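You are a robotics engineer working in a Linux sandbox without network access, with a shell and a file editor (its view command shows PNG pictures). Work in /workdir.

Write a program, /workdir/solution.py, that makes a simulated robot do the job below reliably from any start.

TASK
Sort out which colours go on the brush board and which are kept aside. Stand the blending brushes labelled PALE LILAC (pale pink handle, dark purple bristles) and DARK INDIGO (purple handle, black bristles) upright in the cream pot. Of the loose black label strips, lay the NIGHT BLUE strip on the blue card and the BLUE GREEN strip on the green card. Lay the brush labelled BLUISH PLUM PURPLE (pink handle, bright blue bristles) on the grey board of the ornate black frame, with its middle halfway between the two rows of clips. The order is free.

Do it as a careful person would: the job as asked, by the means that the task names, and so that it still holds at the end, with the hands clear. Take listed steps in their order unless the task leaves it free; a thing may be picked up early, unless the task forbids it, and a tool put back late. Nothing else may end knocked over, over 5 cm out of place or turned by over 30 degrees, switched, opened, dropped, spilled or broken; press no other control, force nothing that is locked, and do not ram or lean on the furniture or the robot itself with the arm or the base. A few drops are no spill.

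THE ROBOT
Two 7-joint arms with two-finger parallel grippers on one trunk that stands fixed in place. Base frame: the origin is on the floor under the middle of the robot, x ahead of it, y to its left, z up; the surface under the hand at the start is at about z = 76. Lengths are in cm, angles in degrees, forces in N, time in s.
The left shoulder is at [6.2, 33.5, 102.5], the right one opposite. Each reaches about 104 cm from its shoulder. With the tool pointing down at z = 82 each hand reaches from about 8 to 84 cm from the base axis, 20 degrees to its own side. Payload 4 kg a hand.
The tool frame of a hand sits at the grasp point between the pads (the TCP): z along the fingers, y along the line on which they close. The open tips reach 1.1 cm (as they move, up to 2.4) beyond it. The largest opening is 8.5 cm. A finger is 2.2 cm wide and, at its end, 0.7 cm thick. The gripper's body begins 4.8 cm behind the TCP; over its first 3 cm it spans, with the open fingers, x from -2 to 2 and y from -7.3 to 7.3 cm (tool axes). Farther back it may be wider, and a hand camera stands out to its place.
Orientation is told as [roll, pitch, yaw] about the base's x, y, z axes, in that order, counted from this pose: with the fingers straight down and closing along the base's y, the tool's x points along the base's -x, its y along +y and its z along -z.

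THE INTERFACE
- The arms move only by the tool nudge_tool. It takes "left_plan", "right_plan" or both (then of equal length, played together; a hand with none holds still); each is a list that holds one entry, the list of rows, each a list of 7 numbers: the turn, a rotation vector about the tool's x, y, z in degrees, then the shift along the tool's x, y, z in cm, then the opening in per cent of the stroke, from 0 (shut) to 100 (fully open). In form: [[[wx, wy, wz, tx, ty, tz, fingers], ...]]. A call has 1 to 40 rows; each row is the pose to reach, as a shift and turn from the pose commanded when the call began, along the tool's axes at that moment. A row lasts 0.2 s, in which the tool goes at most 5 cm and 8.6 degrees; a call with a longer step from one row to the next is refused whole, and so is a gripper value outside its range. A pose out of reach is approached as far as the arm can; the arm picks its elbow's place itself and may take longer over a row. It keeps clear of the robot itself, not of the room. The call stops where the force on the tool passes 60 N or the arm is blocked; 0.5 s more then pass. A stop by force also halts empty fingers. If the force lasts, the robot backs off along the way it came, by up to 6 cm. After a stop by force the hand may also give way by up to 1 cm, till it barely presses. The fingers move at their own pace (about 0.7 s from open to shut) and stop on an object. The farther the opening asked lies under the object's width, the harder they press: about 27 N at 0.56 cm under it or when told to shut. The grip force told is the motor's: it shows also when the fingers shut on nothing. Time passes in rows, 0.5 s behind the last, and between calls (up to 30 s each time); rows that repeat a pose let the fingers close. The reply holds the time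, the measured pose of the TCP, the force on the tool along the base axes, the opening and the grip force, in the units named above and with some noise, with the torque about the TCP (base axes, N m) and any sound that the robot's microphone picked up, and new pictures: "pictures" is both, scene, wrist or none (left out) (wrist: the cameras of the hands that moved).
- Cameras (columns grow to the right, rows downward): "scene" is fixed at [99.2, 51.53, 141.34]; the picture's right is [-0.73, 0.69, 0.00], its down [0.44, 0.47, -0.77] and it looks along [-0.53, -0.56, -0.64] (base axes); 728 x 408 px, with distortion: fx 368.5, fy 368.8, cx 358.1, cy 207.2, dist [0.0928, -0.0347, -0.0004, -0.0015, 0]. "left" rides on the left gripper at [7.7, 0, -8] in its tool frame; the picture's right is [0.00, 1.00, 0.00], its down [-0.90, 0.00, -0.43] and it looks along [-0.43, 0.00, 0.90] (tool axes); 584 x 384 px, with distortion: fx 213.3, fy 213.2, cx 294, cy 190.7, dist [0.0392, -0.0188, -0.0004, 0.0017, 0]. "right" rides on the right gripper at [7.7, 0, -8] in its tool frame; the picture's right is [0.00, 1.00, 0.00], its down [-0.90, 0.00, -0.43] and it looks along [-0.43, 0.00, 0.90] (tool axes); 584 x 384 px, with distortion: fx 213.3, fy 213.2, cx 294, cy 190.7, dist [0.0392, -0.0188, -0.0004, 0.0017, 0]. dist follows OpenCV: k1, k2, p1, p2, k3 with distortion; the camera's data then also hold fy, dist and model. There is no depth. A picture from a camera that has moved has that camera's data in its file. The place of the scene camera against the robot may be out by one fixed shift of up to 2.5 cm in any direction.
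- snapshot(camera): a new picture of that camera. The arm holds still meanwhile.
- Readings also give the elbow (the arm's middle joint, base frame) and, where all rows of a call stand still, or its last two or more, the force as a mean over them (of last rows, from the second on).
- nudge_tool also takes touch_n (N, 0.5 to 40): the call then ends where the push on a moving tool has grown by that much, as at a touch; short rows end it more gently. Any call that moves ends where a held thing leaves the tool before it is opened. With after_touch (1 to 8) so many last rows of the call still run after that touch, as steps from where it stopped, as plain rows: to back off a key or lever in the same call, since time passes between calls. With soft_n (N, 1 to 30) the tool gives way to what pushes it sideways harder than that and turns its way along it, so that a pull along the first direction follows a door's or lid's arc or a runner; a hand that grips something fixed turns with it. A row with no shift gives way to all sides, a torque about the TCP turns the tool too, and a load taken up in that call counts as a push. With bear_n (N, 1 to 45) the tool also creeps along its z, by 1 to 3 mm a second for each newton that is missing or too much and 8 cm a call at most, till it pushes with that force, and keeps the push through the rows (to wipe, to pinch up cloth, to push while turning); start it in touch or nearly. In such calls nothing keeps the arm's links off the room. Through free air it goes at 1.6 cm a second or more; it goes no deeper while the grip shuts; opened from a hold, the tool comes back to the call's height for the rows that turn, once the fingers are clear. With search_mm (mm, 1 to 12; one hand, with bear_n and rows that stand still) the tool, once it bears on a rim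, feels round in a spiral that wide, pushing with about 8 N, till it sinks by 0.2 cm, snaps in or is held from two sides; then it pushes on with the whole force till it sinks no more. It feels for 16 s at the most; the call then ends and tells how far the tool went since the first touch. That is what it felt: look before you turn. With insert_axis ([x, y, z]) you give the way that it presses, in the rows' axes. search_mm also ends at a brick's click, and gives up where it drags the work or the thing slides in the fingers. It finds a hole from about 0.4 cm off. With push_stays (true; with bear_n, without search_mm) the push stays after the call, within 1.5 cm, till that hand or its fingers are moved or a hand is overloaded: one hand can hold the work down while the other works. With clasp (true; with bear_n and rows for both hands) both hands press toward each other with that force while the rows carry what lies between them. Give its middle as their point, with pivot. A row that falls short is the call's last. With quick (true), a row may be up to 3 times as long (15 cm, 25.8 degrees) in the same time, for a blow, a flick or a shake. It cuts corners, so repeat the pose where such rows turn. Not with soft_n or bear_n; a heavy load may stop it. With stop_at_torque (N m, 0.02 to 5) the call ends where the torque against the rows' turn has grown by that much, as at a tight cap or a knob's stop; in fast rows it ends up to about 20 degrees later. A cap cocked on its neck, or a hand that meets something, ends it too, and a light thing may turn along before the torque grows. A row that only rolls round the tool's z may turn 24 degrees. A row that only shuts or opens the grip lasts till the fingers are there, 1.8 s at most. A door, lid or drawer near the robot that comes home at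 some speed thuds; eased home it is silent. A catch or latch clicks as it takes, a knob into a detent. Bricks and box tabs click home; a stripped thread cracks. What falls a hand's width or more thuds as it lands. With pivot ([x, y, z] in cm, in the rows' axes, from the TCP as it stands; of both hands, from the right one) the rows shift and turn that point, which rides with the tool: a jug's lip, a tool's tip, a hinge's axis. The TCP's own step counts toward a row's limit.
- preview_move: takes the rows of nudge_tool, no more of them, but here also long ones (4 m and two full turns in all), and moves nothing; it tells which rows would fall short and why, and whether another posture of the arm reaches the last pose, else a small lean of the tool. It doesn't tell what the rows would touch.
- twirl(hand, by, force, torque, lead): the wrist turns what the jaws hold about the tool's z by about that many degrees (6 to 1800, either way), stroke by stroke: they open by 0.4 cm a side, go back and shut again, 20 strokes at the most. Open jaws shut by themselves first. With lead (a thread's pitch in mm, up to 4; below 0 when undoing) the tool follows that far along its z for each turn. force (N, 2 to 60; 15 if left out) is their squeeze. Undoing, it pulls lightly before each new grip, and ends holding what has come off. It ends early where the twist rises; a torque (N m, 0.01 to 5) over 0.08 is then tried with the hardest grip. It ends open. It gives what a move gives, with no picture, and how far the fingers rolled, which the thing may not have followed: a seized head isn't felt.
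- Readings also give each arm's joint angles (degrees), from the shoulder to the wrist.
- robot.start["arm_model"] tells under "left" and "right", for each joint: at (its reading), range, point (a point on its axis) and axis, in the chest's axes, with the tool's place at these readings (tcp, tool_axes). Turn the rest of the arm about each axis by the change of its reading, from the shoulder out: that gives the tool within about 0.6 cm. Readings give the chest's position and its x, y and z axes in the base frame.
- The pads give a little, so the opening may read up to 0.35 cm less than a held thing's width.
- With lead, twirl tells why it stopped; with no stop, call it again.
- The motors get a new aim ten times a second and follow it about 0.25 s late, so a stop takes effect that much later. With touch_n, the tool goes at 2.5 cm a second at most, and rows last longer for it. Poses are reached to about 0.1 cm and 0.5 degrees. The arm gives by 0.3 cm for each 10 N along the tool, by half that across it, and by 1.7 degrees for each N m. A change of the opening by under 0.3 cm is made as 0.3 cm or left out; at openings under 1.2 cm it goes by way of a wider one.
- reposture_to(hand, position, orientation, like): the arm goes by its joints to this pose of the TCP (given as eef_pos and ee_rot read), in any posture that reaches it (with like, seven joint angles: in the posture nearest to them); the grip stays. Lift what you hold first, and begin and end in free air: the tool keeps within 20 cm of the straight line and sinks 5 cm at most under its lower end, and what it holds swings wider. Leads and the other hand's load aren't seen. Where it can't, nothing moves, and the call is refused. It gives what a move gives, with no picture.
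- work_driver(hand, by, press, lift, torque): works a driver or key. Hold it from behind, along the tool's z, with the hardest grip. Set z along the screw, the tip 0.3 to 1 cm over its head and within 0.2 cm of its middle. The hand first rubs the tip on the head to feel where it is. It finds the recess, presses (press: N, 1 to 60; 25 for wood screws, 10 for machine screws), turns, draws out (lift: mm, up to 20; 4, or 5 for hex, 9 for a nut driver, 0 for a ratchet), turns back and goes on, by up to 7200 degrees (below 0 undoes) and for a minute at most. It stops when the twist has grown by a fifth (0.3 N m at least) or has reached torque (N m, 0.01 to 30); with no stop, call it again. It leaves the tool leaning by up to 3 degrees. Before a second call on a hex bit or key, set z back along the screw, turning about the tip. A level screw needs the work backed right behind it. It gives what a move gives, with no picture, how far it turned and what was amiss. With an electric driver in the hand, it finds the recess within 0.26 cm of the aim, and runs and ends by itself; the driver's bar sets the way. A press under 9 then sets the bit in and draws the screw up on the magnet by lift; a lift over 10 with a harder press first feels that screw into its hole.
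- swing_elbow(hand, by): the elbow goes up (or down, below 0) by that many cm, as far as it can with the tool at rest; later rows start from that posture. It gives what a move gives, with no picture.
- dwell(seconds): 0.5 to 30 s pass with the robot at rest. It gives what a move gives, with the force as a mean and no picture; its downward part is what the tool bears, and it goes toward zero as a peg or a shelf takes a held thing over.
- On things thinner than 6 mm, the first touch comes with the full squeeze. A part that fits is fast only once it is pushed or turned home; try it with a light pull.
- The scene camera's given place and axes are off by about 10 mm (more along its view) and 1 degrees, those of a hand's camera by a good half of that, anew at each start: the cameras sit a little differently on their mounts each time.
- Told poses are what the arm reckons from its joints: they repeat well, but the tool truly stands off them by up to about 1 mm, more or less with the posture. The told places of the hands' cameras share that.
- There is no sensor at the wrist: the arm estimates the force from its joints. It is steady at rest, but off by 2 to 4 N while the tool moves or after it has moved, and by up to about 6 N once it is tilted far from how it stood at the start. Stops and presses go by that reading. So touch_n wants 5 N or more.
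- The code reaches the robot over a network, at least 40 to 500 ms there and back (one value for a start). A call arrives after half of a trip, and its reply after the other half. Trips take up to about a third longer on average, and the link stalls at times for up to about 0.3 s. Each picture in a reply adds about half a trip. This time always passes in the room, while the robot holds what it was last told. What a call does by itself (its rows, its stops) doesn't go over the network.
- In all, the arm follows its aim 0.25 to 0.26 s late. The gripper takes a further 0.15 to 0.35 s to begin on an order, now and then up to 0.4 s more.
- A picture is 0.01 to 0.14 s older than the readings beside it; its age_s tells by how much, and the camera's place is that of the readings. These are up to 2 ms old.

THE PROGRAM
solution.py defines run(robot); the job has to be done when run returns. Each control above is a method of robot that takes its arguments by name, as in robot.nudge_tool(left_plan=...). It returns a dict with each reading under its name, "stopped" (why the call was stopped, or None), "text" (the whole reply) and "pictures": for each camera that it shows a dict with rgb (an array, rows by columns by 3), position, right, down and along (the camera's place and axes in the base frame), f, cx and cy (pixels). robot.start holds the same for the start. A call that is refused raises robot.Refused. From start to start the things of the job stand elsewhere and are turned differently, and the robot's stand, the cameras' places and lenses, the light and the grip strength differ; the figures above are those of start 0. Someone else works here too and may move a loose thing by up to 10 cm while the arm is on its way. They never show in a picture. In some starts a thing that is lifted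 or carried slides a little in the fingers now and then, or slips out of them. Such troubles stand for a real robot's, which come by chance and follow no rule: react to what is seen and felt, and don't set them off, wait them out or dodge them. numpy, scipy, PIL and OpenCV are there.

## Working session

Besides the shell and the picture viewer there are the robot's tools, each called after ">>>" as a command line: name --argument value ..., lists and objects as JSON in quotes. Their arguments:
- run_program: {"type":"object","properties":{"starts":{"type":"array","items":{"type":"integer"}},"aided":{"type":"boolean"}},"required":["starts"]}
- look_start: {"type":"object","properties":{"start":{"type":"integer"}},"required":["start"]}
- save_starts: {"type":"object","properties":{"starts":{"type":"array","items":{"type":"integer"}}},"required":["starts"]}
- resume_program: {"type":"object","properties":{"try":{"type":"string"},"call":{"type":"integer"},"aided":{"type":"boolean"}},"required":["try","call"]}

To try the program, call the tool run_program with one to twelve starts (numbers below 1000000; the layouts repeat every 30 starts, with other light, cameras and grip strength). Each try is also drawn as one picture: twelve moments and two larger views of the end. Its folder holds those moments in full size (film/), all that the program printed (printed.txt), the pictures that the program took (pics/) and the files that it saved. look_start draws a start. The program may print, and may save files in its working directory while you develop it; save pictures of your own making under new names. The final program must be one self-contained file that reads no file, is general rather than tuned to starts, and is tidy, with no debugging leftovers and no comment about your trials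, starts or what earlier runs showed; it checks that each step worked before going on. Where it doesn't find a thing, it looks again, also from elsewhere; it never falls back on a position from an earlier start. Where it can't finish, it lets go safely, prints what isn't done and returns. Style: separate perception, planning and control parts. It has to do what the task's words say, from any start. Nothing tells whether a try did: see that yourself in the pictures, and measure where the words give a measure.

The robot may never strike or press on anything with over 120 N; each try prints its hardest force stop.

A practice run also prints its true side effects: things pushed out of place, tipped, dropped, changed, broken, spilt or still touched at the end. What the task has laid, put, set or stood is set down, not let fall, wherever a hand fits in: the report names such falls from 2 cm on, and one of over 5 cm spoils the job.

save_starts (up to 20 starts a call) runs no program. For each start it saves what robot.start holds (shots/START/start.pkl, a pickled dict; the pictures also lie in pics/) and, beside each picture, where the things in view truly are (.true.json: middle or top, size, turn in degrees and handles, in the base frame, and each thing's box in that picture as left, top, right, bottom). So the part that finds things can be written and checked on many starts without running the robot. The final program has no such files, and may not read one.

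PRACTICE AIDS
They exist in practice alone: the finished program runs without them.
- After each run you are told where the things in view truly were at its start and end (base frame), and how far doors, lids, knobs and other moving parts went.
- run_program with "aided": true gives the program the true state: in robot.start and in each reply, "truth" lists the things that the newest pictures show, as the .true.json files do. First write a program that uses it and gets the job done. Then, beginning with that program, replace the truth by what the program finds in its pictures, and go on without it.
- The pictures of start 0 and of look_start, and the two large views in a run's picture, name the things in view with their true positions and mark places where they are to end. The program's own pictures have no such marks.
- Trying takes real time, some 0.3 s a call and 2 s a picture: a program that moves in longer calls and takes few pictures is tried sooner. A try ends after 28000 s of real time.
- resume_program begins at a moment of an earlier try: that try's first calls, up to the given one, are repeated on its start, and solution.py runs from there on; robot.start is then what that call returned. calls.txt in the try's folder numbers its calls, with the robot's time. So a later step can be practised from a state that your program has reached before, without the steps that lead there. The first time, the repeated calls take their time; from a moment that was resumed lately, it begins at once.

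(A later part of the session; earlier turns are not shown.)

```bash
cd /workdir && cat src/p_job.py
```

```text
# ======================================================================
# The job
# ======================================================================

STEPS = {
    Brush("BLUISH PLUM PURPLE", PINK, BRIGHT_BLUE): BOARD,
    Strip("NIGHT BLUE"): Card("blue card", CARD_BLUE),
    Strip("BLUE GREEN"): Card("green card", CARD_GREEN),
    Brush("DARK INDIGO", PURPLE, BLACK): POT,
    Brush("PALE LILAC", PINK, DARK_PURPLE): POT,
}
ROUNDS = 3
ATTEMPTS = 6
TRIES = 4
SEARCHES = 2
SEARCH_DISTANCE = 34.0


class Job:
    def __init__(self, robot):
        readings = dict(robot.start)
        self.hands = {side: Hand(robot, readings, side) for side in ("right", "left")}
        self.models = {side: hand.model for side, hand in self.hands.items()}
        self.hand = self.hands["right"]
        self.scene = Scene()
        self.done = set()
        self.fruitless = []  # camera places from which a thing was looked for in vain
        self.vain_searches = collections.Counter()
        self.missed_grips = collections.Counter()
        self.rightings = collections.Counter()

    @property
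    def obstacles(self):
        return Obstacles(self.scene)

    def use(self, side):
        """One hand works at a time; the other waits aside."""
        for hand in self.hands.values():
            if hand.side != side:
                hand.park(self.obstacles)
        self.hand = self.hands[side]

    def use_near(self, point):
        if not self.hand.load:
            self.use(min(self.models, key=lambda side: ground_distance(self.models[side].shoulder, point)
                         - 18.0 * (side == self.hand.side)))

    # ------------------------------------------------------------ looking

    def survey(self):
        """Look over the table with each hand, and calibrate its camera from those views."""
        views = []
        for side, hand in self.hands.items():
            self.use(side)
            own = [hand.look()]
            for pose in survey_poses(hand.model):
                with contextlib.suppress(Trouble):
                    hand.travel(pose, self.obstacles)
                    own.append(hand.look())
            hand.mount = fit_mount(own)
            for view in own:
                view.camera = view.told @ hand.mount
            views += own
        self.scene.note_survey({*STEPS, *STEPS.values()}, views)

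    def look_at(self, outline, distance):
        hand, obstacles = self.hand, self.obstacles
        lowest_angle = 20.0 if hand.is_gripping() else 31.0
        for _ in range(TRIES):
            pose = plan_look(hand.model, hand.joints, outline, distance, hand.body, obstacles,
                             self.fruitless, lowest_angle)
            if pose is None:
                break
            with contextlib.suppress(OutOfReach):
                hand.travel(pose, obstacles)
                if not hand.load and hand.opening < FULL_OPENING:
                    hand.set_opening(FULL_OPENING)
                view = hand.look()
                self.scene.note_view(view)
                return view
        raise Trouble(f"the {hand.side} camera does not get over a place")

    def sight(self, item):
        """Look at the item from right above, wherever it is by now; returns that view."""
        misses = 0
        for _ in range(2 * TRIES):
            if item not in self.scene.things or misses == 2:
                self.search(item)
                misses = 0
            expected = self.scene.things[item]
            view = self.look_at(expected.corners(0.5), item.look_distance)
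            if thing := item.find(view, self.scene):
                self.scene.note(item, thing)
                if ground_distance(thing.middle, expected.middle) < 2.5:
                    self.fruitless.clear()
                    return view
            else:
                self.fruitless.append(view.camera.p)
                misses += 1
        raise Trouble(f"no clear view of {item.name}")

    def wide_views(self, spots):
        for spot in spots:
            with contextlib.suppress(Trouble):
                self.use_near(spot)
                view = self.look_at(spot + grid(8.0, 8.0, 8.0).reshape(-1, 3), SEARCH_DISTANCE)
                self.fruitless.append(view.camera.p)
                yield view

    def search(self, item):
        """Look round where the item was last seen, then all over the table."""
        last = self.scene.things.get(item)
        spots = [last.middle, *search_spots(last.middle)] if last else search_spots(self.hand.aim.p)
        if self.vain_searches[item] < SEARCHES:
            if isinstance(item, Strip):
                self.scene.things.pop(item, None)
                if self.read_strips(item) or self.search_strips(item, spots[:1]) or self.search_strips(item, spots[1:]):
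                    return
            elif thing := next(filter(None, (item.find(view, self.scene) for view in self.wide_views(spots))), None):
                self.scene.note(item, thing)
                return
        self.vain_searches[item] += 1
        raise Trouble(f"{item.name} is nowhere to be seen")

    def search_strips(self, wanted, spots):
        """Read the strips that turn up at these spots, then all again from other angles, till one is that wanted."""
        for view in self.wide_views(spots):
            self.scene.note_bystanders(view, find_strips(view))
            if self.read_strips(wanted):
                return True
        self.scene.unread = list(filter(is_strip, self.scene.bystanders))
        return self.read_strips(wanted)

    def read_strips(self, wanted):
        """Read the unread strips from close by, the faint ones last; tells whether the wanted one is known then."""
        scene = self.scene
        for contrast in (CLEAR_CONTRAST, 0.0):
            while strips := [strip for strip in scene.unread if strip.score > contrast]:
                nearest = min(strips, key=lambda strip: ground_distance(strip.middle, self.hand.aim.p))
                scene.unread.remove(nearest)
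                with contextlib.suppress(Trouble):
                    self.read_strip(nearest)
            scene.name_strips()
            if wanted in scene.things:
                self.fruitless.clear()
                return True
        return False

    def read_strip(self, strip):
        """What seems a strip on some bulky thing is only a dark part of that thing."""
        if self.obstacles.are_above_things(strip.corners(0.4) + (LOW_THING_Z - TABLE_Z) * UP):
            self.use_near(strip.middle)
            view = self.look_at(strip.corners(0.4), READING_DISTANCE)
            self.scene.note_readings(view, [item for item in STEPS if isinstance(item, Strip)])
            self.fruitless.append(view.camera.p)

    def sight_goal(self, goal):
        """Find a goal; with the pot, also the brushes that stand in it."""
        scene = self.scene
        if goal in scene.things:
            self.use_near(scene.things[goal].middle)
        view = self.sight(goal)
        if goal is POT and not self.hand.load:
            poses = {brush: find_standing_brush(view, scene.things[POT], brush.handle, brush.bristles)
                     for brush in scene.handled if STEPS[brush] is POT}
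            scene.standing = {brush: pose for brush, pose in poses.items() if pose}
        return view

    def is_in_place(self, item):
        goal, things = STEPS[item], self.scene.things
        if goal is BOARD:
            self.use_near(things[item].middle)
            self.sight(item)
            off_middle = things[BOARD].lane.pose.to_local(things[item].middle)[1]
            return abs(off_middle) < 0.8 and things[BOARD].depth_of(things[item].corners()).min() > 0.0
        view = self.sight_goal(goal)
        if goal is POT:
            return self.scene.stands_upright(item)
        if strip := item.find(view, self.scene):
            self.scene.note(item, strip)
        else:
            self.sight(item)
        return things[goal].depth_of(things[item].corners()).min() > 0.2

    def holds(self, item):
        """A strip can't be felt in the grip, so it counts as held till it has been laid down."""
        return bool(self.hand.load) and (isinstance(item, Strip) or self.hand.is_gripping())

    # ------------------------------------------------------------ handling

    def places_for(self, item):
        goal, things = STEPS[item], self.scene.things
        if goal is BOARD:
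            return lane_places(things[BOARD].lane, things[item])
        return pot_places(things[POT]) if goal is POT else card_places(things[goal])

    def grips_for(self, item, standing=False):
        thing = self.scene.things[item]
        if isinstance(item, Strip):
            return strip_grips(thing)
        return standing_grips(thing) if standing else laying_grips(thing, self.missed_grips[item])

    def plan(self, item, places, models):
        grips = self.grips_for(item, places[0].in_pot)
        return plan_transfer(models, self.scene.things[item].rolled_pose, grips, places, Obstacles(self.scene, item))

    def choose_hand(self, item, places):
        """Keep the working hand unless the other one does better."""
        plan = self.plan(item, places, {self.hand.side: self.hand.model})
        if not plan or plan.merit < GOOD_MERIT:
            plan = self.plan(item, places, self.models)
        if plan:
            self.use(plan.side)

    def reach_for(self, item, places):
        """Bring a hand over the item, ready for a grip that serves one of the places; returns that grip."""
        doubted = None
        for _ in range(TRIES):
            self.choose_hand(item, places)
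            self.sight(item)
            hand, thing = self.hand, self.scene.things[item]
            if plan := self.plan(item, places, {hand.side: hand.model}):
                tool = thing.rolled_pose @ plan.grip.tool
                hand.set_opening(plan.grip.opening)
                with contextlib.suppress(OutOfReach):
                    hand.travel(tool.raised(HOVER), self.obstacles, then=[tool])
                    if item.is_there(hand.look(), self.scene) or doubted and coincide(doubted, thing, 0.7):
                        return plan.grip
                    doubted = thing
        self.missed_grips[item] += 1
        raise Trouble(f"no hand gets over {item.name} with a grip that serves")

    def give_up_grip(self, item, grip, tool):
        self.hand.set_opening(grip.opening)
        self.hand.move(tool.raised(HOVER), pace=1.0)
        raise Trouble(f"the fingers did not close on {item.name} as they should")

    def pick_up(self, item, places):
        grip = self.reach_for(item, places)
        hand, tool = self.hand, self.scene.things[item].rolled_pose @ grip.tool
        self.scene.handled.add(item)
        if isinstance(item, Brush):
            hand.close_on_brush(tool)
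        else:
            hand.close_on_strip(tool, grip.width)
        if abs(hand.width - grip.width) > 0.6 or hand.is_caught():
            self.missed_grips[item] += 1
            self.give_up_grip(item, grip, tool)
        hand.load, hand.gripped_at = grip, tool
        hand.move(tool.raised(CARRY), pace=0.8)
        if isinstance(item, Strip) and item.find(hand.look(), self.scene):
            hand.load = None
        if not self.holds(item):
            raise Trouble(f"{item.name} did not come up with the hand")
        self.missed_grips[item] = 0
        self.scene.note_lifted(item)

    def draw_from_pot(self, brush):
        """Take hold of a brush that leans across the pot, and draw it up along its length."""
        leaning, pot = self.scene.standing[brush], self.scene.things[POT]
        plan = plan_transfer(self.models, leaning, righting_grips(pot, leaning), self.places_for(brush),
                             Obstacles(self.scene, brush))
        self.rightings[brush] += 1
        if not plan or self.rightings[brush] > TRIES:
            raise Trouble(f"{brush.name} is in the pot, but leans")
        self.use(plan.side)
        hand, tool = self.hand, leaning @ plan.grip.tool
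        hand.set_opening(plan.grip.opening)
        hand.travel(tool.raised(2 * HOVER), self.obstacles, then=[tool])
        if (seen := find_pot(hand.look())) and ground_distance(seen.middle, pot.middle) > 0.8:
            raise Trouble("the pot has moved")
        hand.close_on_brush(tool)
        if not hand.is_gripping() or hand.is_caught():
            self.give_up_grip(brush, plan.grip, tool)
        hand.load, hand.gripped_at = plan.grip, tool
        self.scene.note_drawn_out(brush)
        hand.move(tool.shifted(CARRY * leaning.R[:, 0] + 0.5 * UP), pace=0.5)
        if hand.width < plan.grip.width - 0.5:
            raise Trouble(f"{brush.name} stood head down")

    def carry_over(self, item, places):
        """Bring the held item over the best of the places; returns that place."""
        hand, obstacles = self.hand, Obstacles(self.scene, item)
        for _ in range(TRIES):
            _, place = plan_place(hand.model, hand.gripped_at, hand.load, places, obstacles)
            if not place:
                break
            try:
                hand.travel(approach_to(place, hand.load), obstacles, then=[place.pose @ hand.load.tool])
            except OutOfReach:
                places = [other for other in places if other is not place]
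                continue
            if not self.holds(item):
                raise Trouble(f"{item.name} slipped out on the way")
            return place
        raise Trouble(f"the {hand.side} arm does not reach a place for {item.name}")

    def lay(self, item, place):
        self.scene.note_moved(item, place.pose)
        tool = place.pose @ self.hand.load.tool
        if isinstance(item, Brush):
            self.hand.lay_brush(tool)
        else:
            self.hand.lay_strip(tool)

    def lay_on_card(self, strip, card):
        doubted = None
        for _ in range(TRIES):
            place, known = self.carry_over(strip, self.places_for(strip)), self.scene.things[card]
            if card.is_there(self.hand.look(), self.scene) or doubted and coincide(doubted, known, 1.0):
                self.lay(strip, place)
                return
            doubted = known
            self.sight(card)
        raise Trouble(f"the {card.name} does not stay in place")

    def hold_over_pot(self, brush):
        """Bring the brush upright over the pot, however it has swung in the grip; returns its place and a view."""
        hand, views = self.hand, []
        for slack in range(TRIES):
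            place = self.carry_over(brush, self.places_for(brush))
            views.append(hand.look())
            swing = measure_swing(views, hand.load.tool.inverse())
            if -2 - slack < swing < 3:
                return place, views[-1]
            hand.load = hand.load.swung(swing)
        raise Trouble(f"{brush.name} does not keep still in the grip")

    def stand_in_pot(self, brush):
        hand, doubted = self.hand, None
        for _ in range(TRIES):
            place, view = self.hold_over_pot(brush)
            pot, seen = self.scene.things[POT], find_pot(view) or doubted
            if seen and ground_distance(seen.middle, pot.middle) < 0.8:
                if hand.lower_into_pot(place.pose @ hand.load.tool):
                    self.scene.standing[brush] = place.pose
                    self.scene.note_moved(brush, place.pose)
                    hand.leave_standing()
                    return
                hand.rise_to(RIM_Z + 2.5)
            elif seen and seen is not doubted:
                self.scene.note(POT, seen)
                continue
            doubted = pot
            self.sight(POT)
        raise Trouble(f"{brush.name} does not go down into the pot")

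    def bring_nearer(self, item, places):
        """Lay the item on bare table, where it can be taken with the grip that its place needs."""
        stage = plan_staging(self.models, self.scene.things[item], self.grips_for(item),
                             self.grips_for(item, places[0].in_pot), places, Obstacles(self.scene, item))
        if not stage:
            self.missed_grips[item] += 1
            raise Trouble(f"no bare spot from which {item.name} could go on")
        self.pick_up(item, [stage])
        self.lay(item, self.carry_over(item, [stage]))

    def carry_out(self, item):
        goal = STEPS[item]
        if item not in self.scene.things:
            self.search(item)
        self.sight_goal(goal)
        if item in self.scene.standing:
            if not self.scene.stands_upright(item):
                self.draw_from_pot(item)
                self.stand_in_pot(item)
            return
        if item in self.scene.handled:
            self.use_near(self.scene.things[item].middle)
            self.sight(item)
        if goal is POT and self.missed_grips[item] or not self.plan(item, self.places_for(item), self.models):
            self.bring_nearer(item, self.places_for(item))
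        self.pick_up(item, self.places_for(item))
        if goal is POT:
            self.stand_in_pot(item)
        elif goal is BOARD:
            self.lay(item, self.carry_over(item, self.places_for(item)))
        else:
            self.lay_on_card(item, goal)

    def free_hand(self, item):
        """After trouble: lay down what is still held, or note where it was lost."""
        hand = self.hand
        for _ in range(TRIES):
            if not hand.load:
                return
            hand.pause()
            self.scene.note_moved(item, hand.aim @ hand.load.tool.inverse())
            with contextlib.suppress(Trouble):
                if self.holds(item):
                    places = resting_places(self.scene.things[item], hand.aim.p, Obstacles(self.scene, item))
                    self.lay(item, self.carry_over(item, places[:400]))
                hand.load = None
        if hand.load:
            hand.let_go_below()

    # ------------------------------------------------------------ the whole job

    def attempt(self, item, action):
        """Run the action; after trouble, free the hand and give False."""
        try:
            return action(item)
        except Trouble as trouble:
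            print(f"{item.name}: {trouble}")
            with contextlib.suppress(Trouble):
                self.free_hand(item)
            return False

    def place_and_check(self, item):
        self.carry_out(item)
        return self.is_in_place(item)

    def work(self):
        self.survey()
        for _ in range(ROUNDS):
            for item in STEPS:
                if item not in self.done and any(self.attempt(item, self.place_and_check) for _ in range(ATTEMPTS)):
                    self.done.add(item)
            self.done = {item for item in reversed(STEPS)
                         if item in self.scene.handled and self.attempt(item, self.is_in_place)}
            if len(self.done) == len(STEPS):
                return

    def finish(self):
        for hand in sorted(self.hands.values(), key=lambda hand: hand is not self.hand):
            with contextlib.suppress(Trouble):
                hand.park(self.obstacles)
        for item, goal in STEPS.items():
            print(f"{'done' if item in self.done else 'NOT DONE'}: {item.name} to the {goal.name}")


def run(robot):
    job = Job(robot)
    try:
        job.work()
    except Trouble as trouble:
        print(f"stopped early: {trouble}")
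    finally:
        job.finish()
```

```bash
cd /workdir && cat src/c_view.py && sed -n 1,330p src/d_things.py
```

```text
# ======================================================================
# Perception: cameras
# ======================================================================

CAMERA_ON_TOOL = np.array([7.7, 0.0, -8.0])


def disc(radius):
    size = 2 * int(round(radius)) + 1
    return cv2.getStructuringElement(cv2.MORPH_ELLIPSE, (size, size))


def ramp(values, zero, one):
    return np.clip((values - zero) / (one - zero), 0.0, 1.0)


def plane_points(area, z, step):
    x, y = np.meshgrid(*(np.arange(low, high, step) for low, high in zip(*area)))
    return np.stack([x, y, np.full_like(x, z)], axis=-1)


class View:
    """One picture of a hand camera; its colours are scaled so that the table is white."""

    def __init__(self, picture, tool, opening, mount, load=None):
        axes = np.column_stack([picture["right"], picture["down"], picture["along"]])
        self.told = Pose(np.array(picture["position"], float), Rotation.from_matrix(axes).as_matrix())
        self.camera = self.told @ mount
        self.tool, self.opening = tool, opening
        self.focal = np.array([picture["f"], picture.get("fy", picture["f"])])
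        self.middle = np.array([picture["cx"], picture["cy"]])
        self.dist = np.array(picture.get("dist", np.zeros(5)), float)
        rgb = np.asarray(picture["rgb"], np.float32)
        self.clear = self._clear_of_gripper(rgb.shape[:2], load)
        pixels = rgb[self.clear > 0]
        pale = pixels[np.ptp(pixels, axis=1) <= 0.25 * pixels.max(axis=1)]
        pale = pale if len(pale) else pixels
        bright = pale[pale[:, 0] >= np.percentile(pale[:, 0], 50)]
        unclipped = bright[bright.max(axis=1) <= max(250, np.percentile(bright.max(axis=1), 20))]
        white = np.maximum(np.median(unclipped, axis=0), 1.0)
        self.rgb = np.minimum(rgb / white, np.float32(255.0 / white.max()))

    def _clear_of_gripper(self, shape, load):
        inner, tip = self.opening / 2, tip_reach(self.opening)
        boxes = [[(-1.5, 1.5), (inner - 0.5, inner + 1.3), (tip - 4.5, tip + 0.4)],
                 [(-1.6, 1.6), (inner - 0.5, inner + 2.0), (tip - 5.5, tip - 1.8)],
                 [(-2.3, 2.1), (inner - 1.5, 8.0), (-7.0, tip - 4.7)]]
        parts = [np.array(list(itertools.product(*box))) * [1, side, 1] for box in boxes for side in (1, -1)]
        clear = np.ones(shape, np.float32)
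        for part in parts + ([] if load is None else [load]):
            outline = self.project(self.tool.to_base(part), clip=False)
            cv2.fillConvexPoly(clear, cv2.convexHull(outline.astype(np.int32)), 0.0)
        clear[int(0.85 * shape[0]):] = 0.0
        return clear

    def project(self, points, clip=True):
        local = self.camera.to_local(points)
        depth = np.maximum(local[..., 2], 1e-3)
        x, y = local[..., 0] / depth, local[..., 1] / depth
        k1, k2, p1, p2, k3 = self.dist
        beyond = x * x + y * y > 2.9
        r2 = np.minimum(x * x + y * y, 2.9)
        radial = 1 + r2 * (k1 + r2 * (k2 + r2 * k3))
        bent = np.stack([x * radial + 2 * p1 * x * y + p2 * (r2 + 2 * x * x),
                         y * radial + p1 * (r2 + 2 * y * y) + 2 * p2 * x * y], axis=-1)
        pixels = bent * self.focal + self.middle
        return np.where(beyond[..., None] & clip, -100.0, pixels)

    def rays(self, pixels):
        bent = (np.reshape(pixels, (-1, 1, 2)) - self.middle) / self.focal
        until = (cv2.TERM_CRITERIA_COUNT, 30, 0)
        flat = cv2.undistortPointsIter(bent, np.eye(3), self.dist, None, None, until)[:, 0]
        return unit(np.c_[flat, np.ones(len(flat))] @ self.camera.R.T)

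    def sample(self, points):
        """Colours at an array of points (two leading axes), and which of them are seen."""
        pixels = self.project(points).astype(np.float32)
        colours = cv2.remap(self.rgb, pixels, None, cv2.INTER_CUBIC, borderMode=cv2.BORDER_REPLICATE)
        return colours, cv2.remap(self.clear, pixels, None, cv2.INTER_LINEAR) > 0.99

    def sees(self, points):
        return bool(self.sample(np.reshape(points, (1, -1, 3)))[1].all())

    def footprint(self, z):
        """The part of the work area, at height z, that the picture shows steeply enough."""
        rows, columns = self.clear.shape
        rays = self.rays(np.array(list(itertools.product(np.linspace(0, columns, 9), np.linspace(0, 0.85 * rows, 7)))))
        spots = self.camera.p + rays * (self.camera.p[2] - z) / np.maximum(-rays[:, 2:], 0.48)
        spots = np.clip(spots[:, :2], *WORK_AREA)
        return spots.min(axis=0) - 1.0, spots.max(axis=0) + 1.0


class TopView:
    """A view redrawn on a level plane: columns run along x, rows along y."""

    def __init__(self, view, z, step, area=None):
        area = view.footprint(z) if area is None else area
        self.origin, self.z, self.step = np.array(area[0], float), z, step
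        self.points = plane_points(area, z, step)
        self.rgb, self.seen = view.sample(self.points)
        self.grey = self.rgb.mean(axis=2)

    def to_base(self, cells):
        flat = self.origin + np.asarray(cells, float) * self.step
        return np.concatenate([flat, np.full(flat.shape[:-1] + (1,), self.z)], axis=-1)

    def blobs(self, mask, least_area, whole=True):
        """The cells (column, row) of each patch of the mask; with `whole`, of those seen all round."""
        labels, _ = ndimage.label(mask & self.seen)
        edge = ndimage.binary_dilation(~self.seen, iterations=2, border_value=1)
        cut = set(np.unique(labels[edge])) if whole else ()
        for label, box in enumerate(ndimage.find_objects(labels), 1):
            rows, columns = np.nonzero(labels[box] == label)
            if label not in cut and len(rows) * self.step ** 2 >= least_area:
                yield np.c_[columns + box[1].start, rows + box[0].start]


def matched_pixels(first, second, step=0.12, patch=10, search=22):
    """Pixels of the same corners in two views."""
    tops = [TopView(view, TABLE_Z + 0.5, step, WORK_AREA) for view in (first, second)]
    greys = [cv2.GaussianBlur(top.grey, (0, 0), 0.8) for top in tops]
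    usable = ndimage.minimum_filter(tops[0].seen & tops[1].seen, 2 * patch + 9)
    wide = patch + search
    usable &= np.pad(np.ones(np.array(usable.shape) - 2 * wide, bool), wide)
    corners = cv2.goodFeaturesToTrack(greys[0], 150, 0.03, 8, mask=usable.astype(np.uint8), blockSize=7)
    pairs = []
    for x, y in ([] if corners is None else corners[:, 0].astype(int)):
        likeness = cv2.matchTemplate(greys[1][y - wide:y + wide + 1, x - wide:x + wide + 1],
                                     greys[0][y - patch:y + patch + 1, x - patch:x + patch + 1],
                                     cv2.TM_CCOEFF_NORMED)
        _, peak, _, (u, v) = cv2.minMaxLoc(likeness)
        if peak > 0.88 and 0 < u < 2 * search and 0 < v < 2 * search:
            fine = [(c - a) / (2 * max(2 * b - a - c, 1e-6))
                    for a, b, c in (likeness[v, u - 1:u + 2], likeness[v - 1:v + 2, u])]
            there = np.array([x + u - search, y + v - search]) + fine
            pairs.append([first.project(tops[0].to_base((x, y))), second.project(tops[1].to_base(there))])
    return np.reshape(pairs, (-1, 2, 2))


def fit_mount(views):
    """The camera's true pose against its told one: rays to one corner have to meet."""
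    bundles = []
    for first, second in itertools.combinations(views, 2):
        if np.linalg.norm(first.told.p - second.told.p) > 4.0:
            pairs = matched_pixels(first, second)
            if len(pairs):
                bundles.append([(view.told, view.rays(pairs[:, k]) @ view.camera.R)
                                for k, view in enumerate((first, second))])

    def mount_of(x):
        return Pose(x[:3], Rotation.from_rotvec(x[3:], degrees=True).as_matrix())

    def misses(x):
        mount, found = mount_of(x), [0.02 * x]
        for (told_a, rays_a), (told_b, rays_b) in bundles:
            a, b = told_a @ mount, told_b @ mount
            found.append(unit(np.cross(rays_a @ a.R.T, rays_b @ b.R.T)) @ (a.p - b.p))
        return np.concatenate(found)

    x = np.zeros(6)
    for scale in (0.3, 0.04):
        x = optimize.least_squares(misses, x, loss="cauchy", f_scale=scale).x
    return mount_of(x)


# ======================================================================
# Perception: things
# ======================================================================


@dataclass(frozen=True)
class Colour:
    """Ranges of hue, saturation and value."""

    hue: tuple
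    saturation: tuple
    value: tuple

    def covers(self, rgb):
        hue, saturation, value = np.moveaxis(cv2.cvtColor(np.float32(rgb), cv2.COLOR_RGB2HSV), -1, 0)
        return (((hue - self.hue[0]) % 360 <= self.hue[1] - self.hue[0])
                & (saturation >= self.saturation[0]) & (saturation <= self.saturation[1])
                & (value >= self.value[0]) & (value <= self.value[1]))

    def or_duller(self):
        return Colour(self.hue, (0.3 * self.saturation[0], self.saturation[1]), (0.5 * self.value[0], self.value[1]))


PINK = Colour((285, 335), (0.08, 0.45), (0.45, 2.0))
PURPLE = Colour((240, 285), (0.2, 1.0), (0.25, 2.0))
DARK_PURPLE = Colour((285, 345), (0.28, 0.8), (0.15, 0.6))
BLACK = Colour((0, 360), (0.0, 0.45), (0.0, 0.38))
BRIGHT_BLUE = Colour((205, 230), (0.55, 1.0), (0.4, 1.2))
CARD_BLUE = Colour((185, 213), (0.08, 0.35), (0.45, 1.4))
CARD_GREEN = Colour((85, 135), (0.11, 0.45), (0.4, 1.3))
SHADED_CREAM = Colour((-30, 80), (0.015, 0.27), (0.1, 0.75))
TABLE_WHITE = Colour((0, 360), (0.0, 0.08), (0.62, 2.0))

BRUSH_SIZE = (14.9, 2.6)
HANDLE_OUTLINE = np.array([  # place along the brush from its middle, and half the width there
    [-7.45, -7.15, -6.45, -5.45, -4.15, -2.95, -1.95, -0.95, 0.05, 1.55, 3.55],
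    [0.1, 0.42, 0.68, 0.87, 0.95, 0.88, 0.73, 0.53, 0.4, 0.3, 0.3]])
HANDLE_HEIGHT = 0.5
FOOT = np.array([-BRUSH_SIZE[0] / 2, 0.0, HANDLE_HEIGHT])
BELLY = -4.15
NECK = np.array([2.0, 0.0, HANDLE_HEIGHT])
HEAD = np.array([5.6, 0.0, 1.5])
HEAD_RADII = (1.85, 1.3)
BRISTLE_REACH = 1.95  # from the handle's axis
STRIP_WIDTH = 0.9
STRIP_Z = TABLE_Z + 0.12
LETTER_HEIGHT = 0.47
LETTER_PITCH = 0.415
POT_RADIUS = 4.45
POT_WALL = 0.35
RIM_Z = TABLE_Z + 10.0
POT_FLOOR_Z = TABLE_Z + 0.6
BOARD_Z = TABLE_Z + 0.9


@dataclass(eq=False)
class Thing:
    """Something seen: its middle, the bearing of its length, and how well it matched."""

    middle: np.ndarray
    direction: float
    size: tuple
    score: float = 0.0
    roll: int = 0  # of a brush that does not lie face up

    @property
    def pose(self):
        return Pose(self.middle, turn(UP, self.direction))

    @property
    def rolled_pose(self):
        return self.pose @ attitude(self.roll)

    def corners(self, margin=0.0):
        half = np.array([*self.size, 0.0]) / 2 + [margin, margin, 0.0]
        return self.pose.to_base(half * [[1, 1, 0], [-1, 1, 0], [-1, -1, 0], [1, -1, 0]])

    def depth_of(self, points):
        """How far the points lie inside the outline; below zero, outside it."""
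        return (np.array(self.size) / 2 - np.abs(self.pose.to_local(points)[..., :2])).min(axis=-1)

    def adjusted(self, along=0.0, across=0.0, degrees=0.0):
        return replace(self, middle=self.pose.to_base([along, across, 0.0]), direction=self.direction + degrees)


@dataclass(eq=False)
class Board(Thing):
    """The grey board; the lane is the part between its two rows of clips, and runs along them."""

    lane: Thing = None


def coincide(first, second, within):
    """Whether two sightings have their ends in the same places, either way round."""
    turned = abs(np.sin(np.radians(first.direction - second.direction))) * first.size[0] / 2
    return max(ground_distance(first.middle, second.middle), turned) < within


def is_same(first, second):
    return first.size[1] == second.size[1] and coincide(first, second, 1.2)


def is_strip(thing):
    return thing.size[1] == STRIP_WIDTH


def grid(half_length, half_width, step, z=0.0):
    x, y = np.meshgrid(*(step * np.arange(-round(h / step), round(h / step) + 1) for h in (half_length, half_width)))
    return np.stack([x, y, np.full_like(x, z)], axis=-1)


def peaks(top, response, least, apart):
    """The cells (row, column) where the response peaks, the strongest first."""
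    highest = ndimage.maximum_filter(response, 2 * int(apart / top.step) + 1)
    cells = np.argwhere((response >= highest) & (response > least))
    return sorted(map(tuple, cells), key=lambda cell: -response[cell])


def pattern_peaks(top, image, pattern, radius, directions, least):
    """Middles and directions at which a pattern of weights fits the top view's image."""
    offsets = grid(radius, radius, top.step)
    best, best_direction = np.zeros_like(image), np.zeros_like(image)
    for direction in directions:
        response = cv2.filter2D(image, -1, pattern(offsets @ turn(UP, direction)), borderType=cv2.BORDER_CONSTANT)
        best_direction[response > best] = direction
        np.maximum(best, response, out=best)
    return [(top.points[cell], float(best_direction[cell])) for cell in peaks(top, best, least, 0.6)[:40]]


def balanced(inside, outside):
    return np.float32(inside / inside.sum() - outside / outside.sum())


def refined(thing, rate):
    """The thing shifted and turned a little, to where it rates best."""
    simplex = np.vstack([np.zeros(3), np.diag([0.3, 0.15, 2.0])])
    best = optimize.minimize(lambda x: -rate(thing.adjusted(*x)), simplex[0], method="Nelder-Mead",
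                             bounds=[(-1.5, 1.5), (-1.5, 1.5), (-10, 10)],
                             options={"initial_simplex": simplex, "xatol": 0.02, "fatol": 1e-3})
    return replace(thing.adjusted(*best.x), score=-best.fun)


def distinct(things, margin):
    """The things, best first, without those whose middle lies on a better one."""
    kept = []
    for thing in sorted(things, key=lambda thing: -thing.score):
        if all(other.depth_of(thing.middle) < margin for other in kept):
            kept.append(thing)
    return kept


def best_of(things):
    return max(things, key=lambda thing: thing.score, default=None)


# ---------------------------------------------------------------- brushes

def handle_tint(rgb):
    """How pink or purple the colours are, from 0 to 1."""
    return ramp(np.minimum(rgb[..., 2], (rgb[..., 0] + rgb[..., 2]) / 2) - rgb[..., 1], 0.04, 0.14)


def brush_extent(along, way):
    """How far a brush reaches from its handle's axis, at these places along it and in a direction across it."""
    width = np.interp(along, *HANDLE_OUTLINE)
    handle = np.hypot(width * way[1], (0.12 + 0.4 * width) * way[2])
    oval = np.sqrt(np.maximum(1.0 - ((along - HEAD[0]) / HEAD_RADII[0]) ** 2, 0.0))
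    head = np.maximum(oval * np.hypot(HEAD_RADII[1] * way[1], HANDLE_HEIGHT * way[2]),
                      oval * HEAD_RADII[1] * abs(way[1]) + BRISTLE_REACH * way[2])
    return np.where(along < HEAD[0] - HEAD_RADII[0], handle, head)


@functools.lru_cache(maxsize=None)
def attitude(roll):
    """The pose of a brush that lies rolled about its length, against its pose face up."""
    axes = turn(LENGTHWISE, roll)
    handle_z, head_z = brush_extent(np.array([BELLY, HEAD[0]]), -axes[2])
    axes = turn([0, 1, 0], np.degrees(np.arctan2(handle_z - head_z, HEAD[0] - BELLY))) @ axes
    aside = -axes[1, 2] * (BRISTLE_REACH - HANDLE_HEIGHT) / 2
    return pose_with([HEAD[0], 0.0, HANDLE_HEIGHT], [HEAD[0], aside, head_z], axes)


def handle_pattern(points):
    along, across = points[..., 0], np.abs(points[..., 1])
    beyond = np.maximum(across - np.interp(along, *HANDLE_OUTLINE), FOOT[0] - along)
    label = (across < 0.5) & (along > -7.1) & (along < -0.2)
    weight = (along < 3.3) * np.where(along > -0.5, 2.0, 1.0)
    return balanced(ramp(beyond, 0.1, -0.1) * ~label * weight, ramp(np.abs(beyond - 0.4), 0.35, 0.15) * weight ** 2)


@functools.lru_cache(maxsize=None)
def handle_probes():
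    points = grid(8.4, 1.8, 0.1, HANDLE_HEIGHT)
    weights = handle_pattern(points)
    return points[weights != 0][None], weights[weights != 0]


def handle_match(view, brush):
    points, weights = handle_probes()
    colours, seen = view.sample(brush.pose.to_base(points))
    return float(np.sum(weights * handle_tint(colours) * seen))


def fit_brushes(view, rough, rate):
    """The rough brushes fitted to where they rate best; only those seen from end to end."""
    fitted = distinct([refined(brush, rate) for brush in rough], 0.3)
    return [brush for brush in fitted if view.sees(brush.pose.to_base(np.linspace(FOOT, HEAD, 8)))]


@functools.lru_cache(maxsize=None)
def find_handles(view, floor):
    """All brushes with a pink or purple handle, taken to lie at the height `floor`."""
    top = TopView(view, floor + HANDLE_HEIGHT, 0.2)
    rough = pattern_peaks(top, handle_tint(top.rgb) * top.seen, handle_pattern, 8.4, range(0, 360, 4), 0.25)
    rough = [Thing(at_height(middle, floor), direction, BRUSH_SIZE) for middle, direction in rough]
    return [brush for brush in fit_brushes(view, rough, functools.partial(handle_match, view)) if brush.score > 0.3]


def has_handle(view, brush, colour):
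    colours, _ = view.sample(brush.pose.to_base(grid(5.0, 0.4, 0.1, HANDLE_HEIGHT) - [2.0, 0.0, 0.0]))
    tint = handle_tint(colours)
    return np.sum(tint * colour.covers(colours)) > 0.5 * np.sum(tint)


def bristle_share(view, brush, colour):
    colours, _ = view.sample(brush.pose.to_base(grid(1.3, 0.9, 0.1) + HEAD))
    return float(colour.covers(colours).mean())


def find_brush(view, floor, handle, bristles):
    """A patch of the bristles' colour from which a handle of the right colour leads off."""
    def rate(brush):
        return handle_match(view, brush) * min(bristle_share(view, brush, bristles), 0.8)

    top, rough = TopView(view, floor + HEAD[2], 0.2), []
    radius = np.linalg.norm(grid(2.6, 2.6, top.step), axis=2)
    patch = balanced(ramp(radius, 1.8, 0.8), np.abs(radius - 2.3) < 0.3)
    for cell in peaks(top, cv2.filter2D(np.float32(bristles.covers(top.rgb) & top.seen), -1, patch), 0.3, 1.0)[:20]:
        head = at_height(top.points[cell], floor)
        brush = max((Thing(head - HEAD[0] * heading(way), way, BRUSH_SIZE) for way in range(0, 360, 2)),
                    key=functools.partial(handle_match, view))
        if handle_match(view, brush) > 0.15 and has_handle(view, brush, handle):
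            rough.append(brush)
    return best_of(brush for brush in fit_brushes(view, rough, rate)
                   if handle_match(view, brush) > 0.33 and bristle_share(view, brush, bristles) > 0.5)


@functools.lru_cache(maxsize=None)
def outline_probes(aspect):
    """For a view from so far round a brush's length: points on and by it, weights, and depths inside the label."""
    step, way = 0.1, turn(LENGTHWISE, aspect)[:, 1]
    along, across, _ = np.moveaxis(grid(8.4, 3.2, step), -1, 0)
    inside = (np.abs(along) < -FOOT[0]) & (across < brush_extent(along, way)) & (-across < brush_extent(along, -way))
    on_label = np.minimum(3.1 - np.abs(along + 3.8), 0.45 * way[1] - np.abs(across - 0.45 * way[2]))
    near = ndimage.binary_dilation(inside, disc(0.7 / step))
    points = along[near, None] * LENGTHWISE + across[near, None] * way + HANDLE_HEIGHT * UP
    return points[None], balanced(inside[near], ~inside[near]), on_label[near]


def outline_match(view, brush, bristles):
    """How well handle, label and bristles fill the brush's outline, and end there."""
    pose = brush.rolled_pose
    _, y, z = pose.to_local(view.camera.p)
    points, weights, on_label = outline_probes(10 * round(np.degrees(np.arctan2(-y, z)) / 10))
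    colours, seen = view.sample(pose.to_base(points))
    tint, on_head = handle_tint(colours), bristles.or_duller().covers(colours) & (points[..., 0] > NECK[0])
    ink = ramp(colours.mean(axis=2), 0.85, 0.6) * (1.0 - tint)
    return float(np.sum(weights * np.maximum(tint * (on_label < 0.1) + ink * (on_label > -0.2), on_head) * seen))


def fit_roll(view, brush, bristles):
    """A brush that may have fallen, fitted anew: either way round, and rolled by any angle."""
    def rate(fit):
        return outline_match(view, fit, bristles) + 0.12 * (fit.roll == 0)

    def placings(roll):
        for along, across, degrees in itertools.product((-1.2, 0.0, 1.2), (-0.4, 0.0, 0.4), (-6, 0, 6, 174, 180, 186)):
            handle = brush.adjusted(along, across, degrees)
            yield replace(handle.adjusted(across=-attitude(roll).to_base(NECK)[1]), roll=roll)

    best = best_of(refined(max(placings(roll), key=rate), rate) for roll in (0, -60, 60, -90, 90, 180))
    return replace(best, roll=90 * round(best.roll / 90))


def brush_is_there(view, brush, bristles):
    """Whether neck and head show where they should, for a view in which the fingers hide the rest."""
    neck, head = (view.sample(brush.rolled_pose.to_base(middle) + grid(*half, 0.1) @ brush.pose.R.T)[0]
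                  for middle, half in ((NECK, (1.0, 0.3)), (HEAD, (1.3, 0.9))))
    on_head = bristles.covers(head) | (handle_tint(head) > 0.5) & (brush.roll != 0)
    return handle_tint(neck).mean() > 0.25 and on_head.mean() > 0.4


def measure_swing(views, held):
    """How far a brush has swung between the pads, away from the pose `held` in the tool's frame.

    The view with the clearest outline of the handle decides; of equal ones, the latest.
    """
    along = np.r_[FOOT[0]:-7.0:0.03, -7.0:-2.0:0.15][:, None]
    axis = held.to_base(along * LENGTHWISE + HANDLE_HEIGHT * UP)
    edge = brush_extent(along, PAD_AXIS @ held.R) * PAD_AXIS
    outline = np.vstack([(axis - edge)[::-1], axis + edge])

    def clarity(view, swing):
        pixels = view.project(view.tool.to_base(outline @ turn(PAD_AXIS, swing).T), clip=False)
        across = unit(np.gradient(pixels, axis=0))[:, ::-1] * [1, -1]
        pixels = pixels + np.arange(-4, 5)[:, None, None] * [1, 0]
        sides = [cv2.remap(view.rgb, np.float32(pixels + side * across), None, cv2.INTER_LINEAR) for side in (1, -1)]
        return ramp(np.linalg.norm(sides[0] - sides[1], axis=2), 0.0, 0.25).mean(axis=1).max()

    def rate(swing):
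        return max(clarity(view, swing) + 0.04 * k for k, view in enumerate(views)) - 0.001 * abs(swing)

    return max(range(-35, 36), key=rate)


# ---------------------------------------------------------------- strips

def strip_pattern(points):
    along, beyond = np.abs(points[..., 0]) < 2.8, np.abs(points[..., 1]) - STRIP_WIDTH / 2
    return balanced(ramp(beyond, 0.05, -0.1) * along, ramp(np.abs(beyond - 0.3), 0.3, 0.15) * along)


def measure_strip(view, strip):
    """The strip fitted to its long edges and its ends, or None if it is no loose black strip."""
    edges = np.array([[(x, y, 0.0) for x in np.linspace(-2.6, 2.6, 40)] for y in (-0.54, 0.54, -0.36, 0.36)])

    def edge_contrast(fit):
        grey = view.sample(fit.pose.to_base(edges))[0].mean(axis=(1, 2))
        return float(grey[:2].mean() - grey[2:].mean())
```

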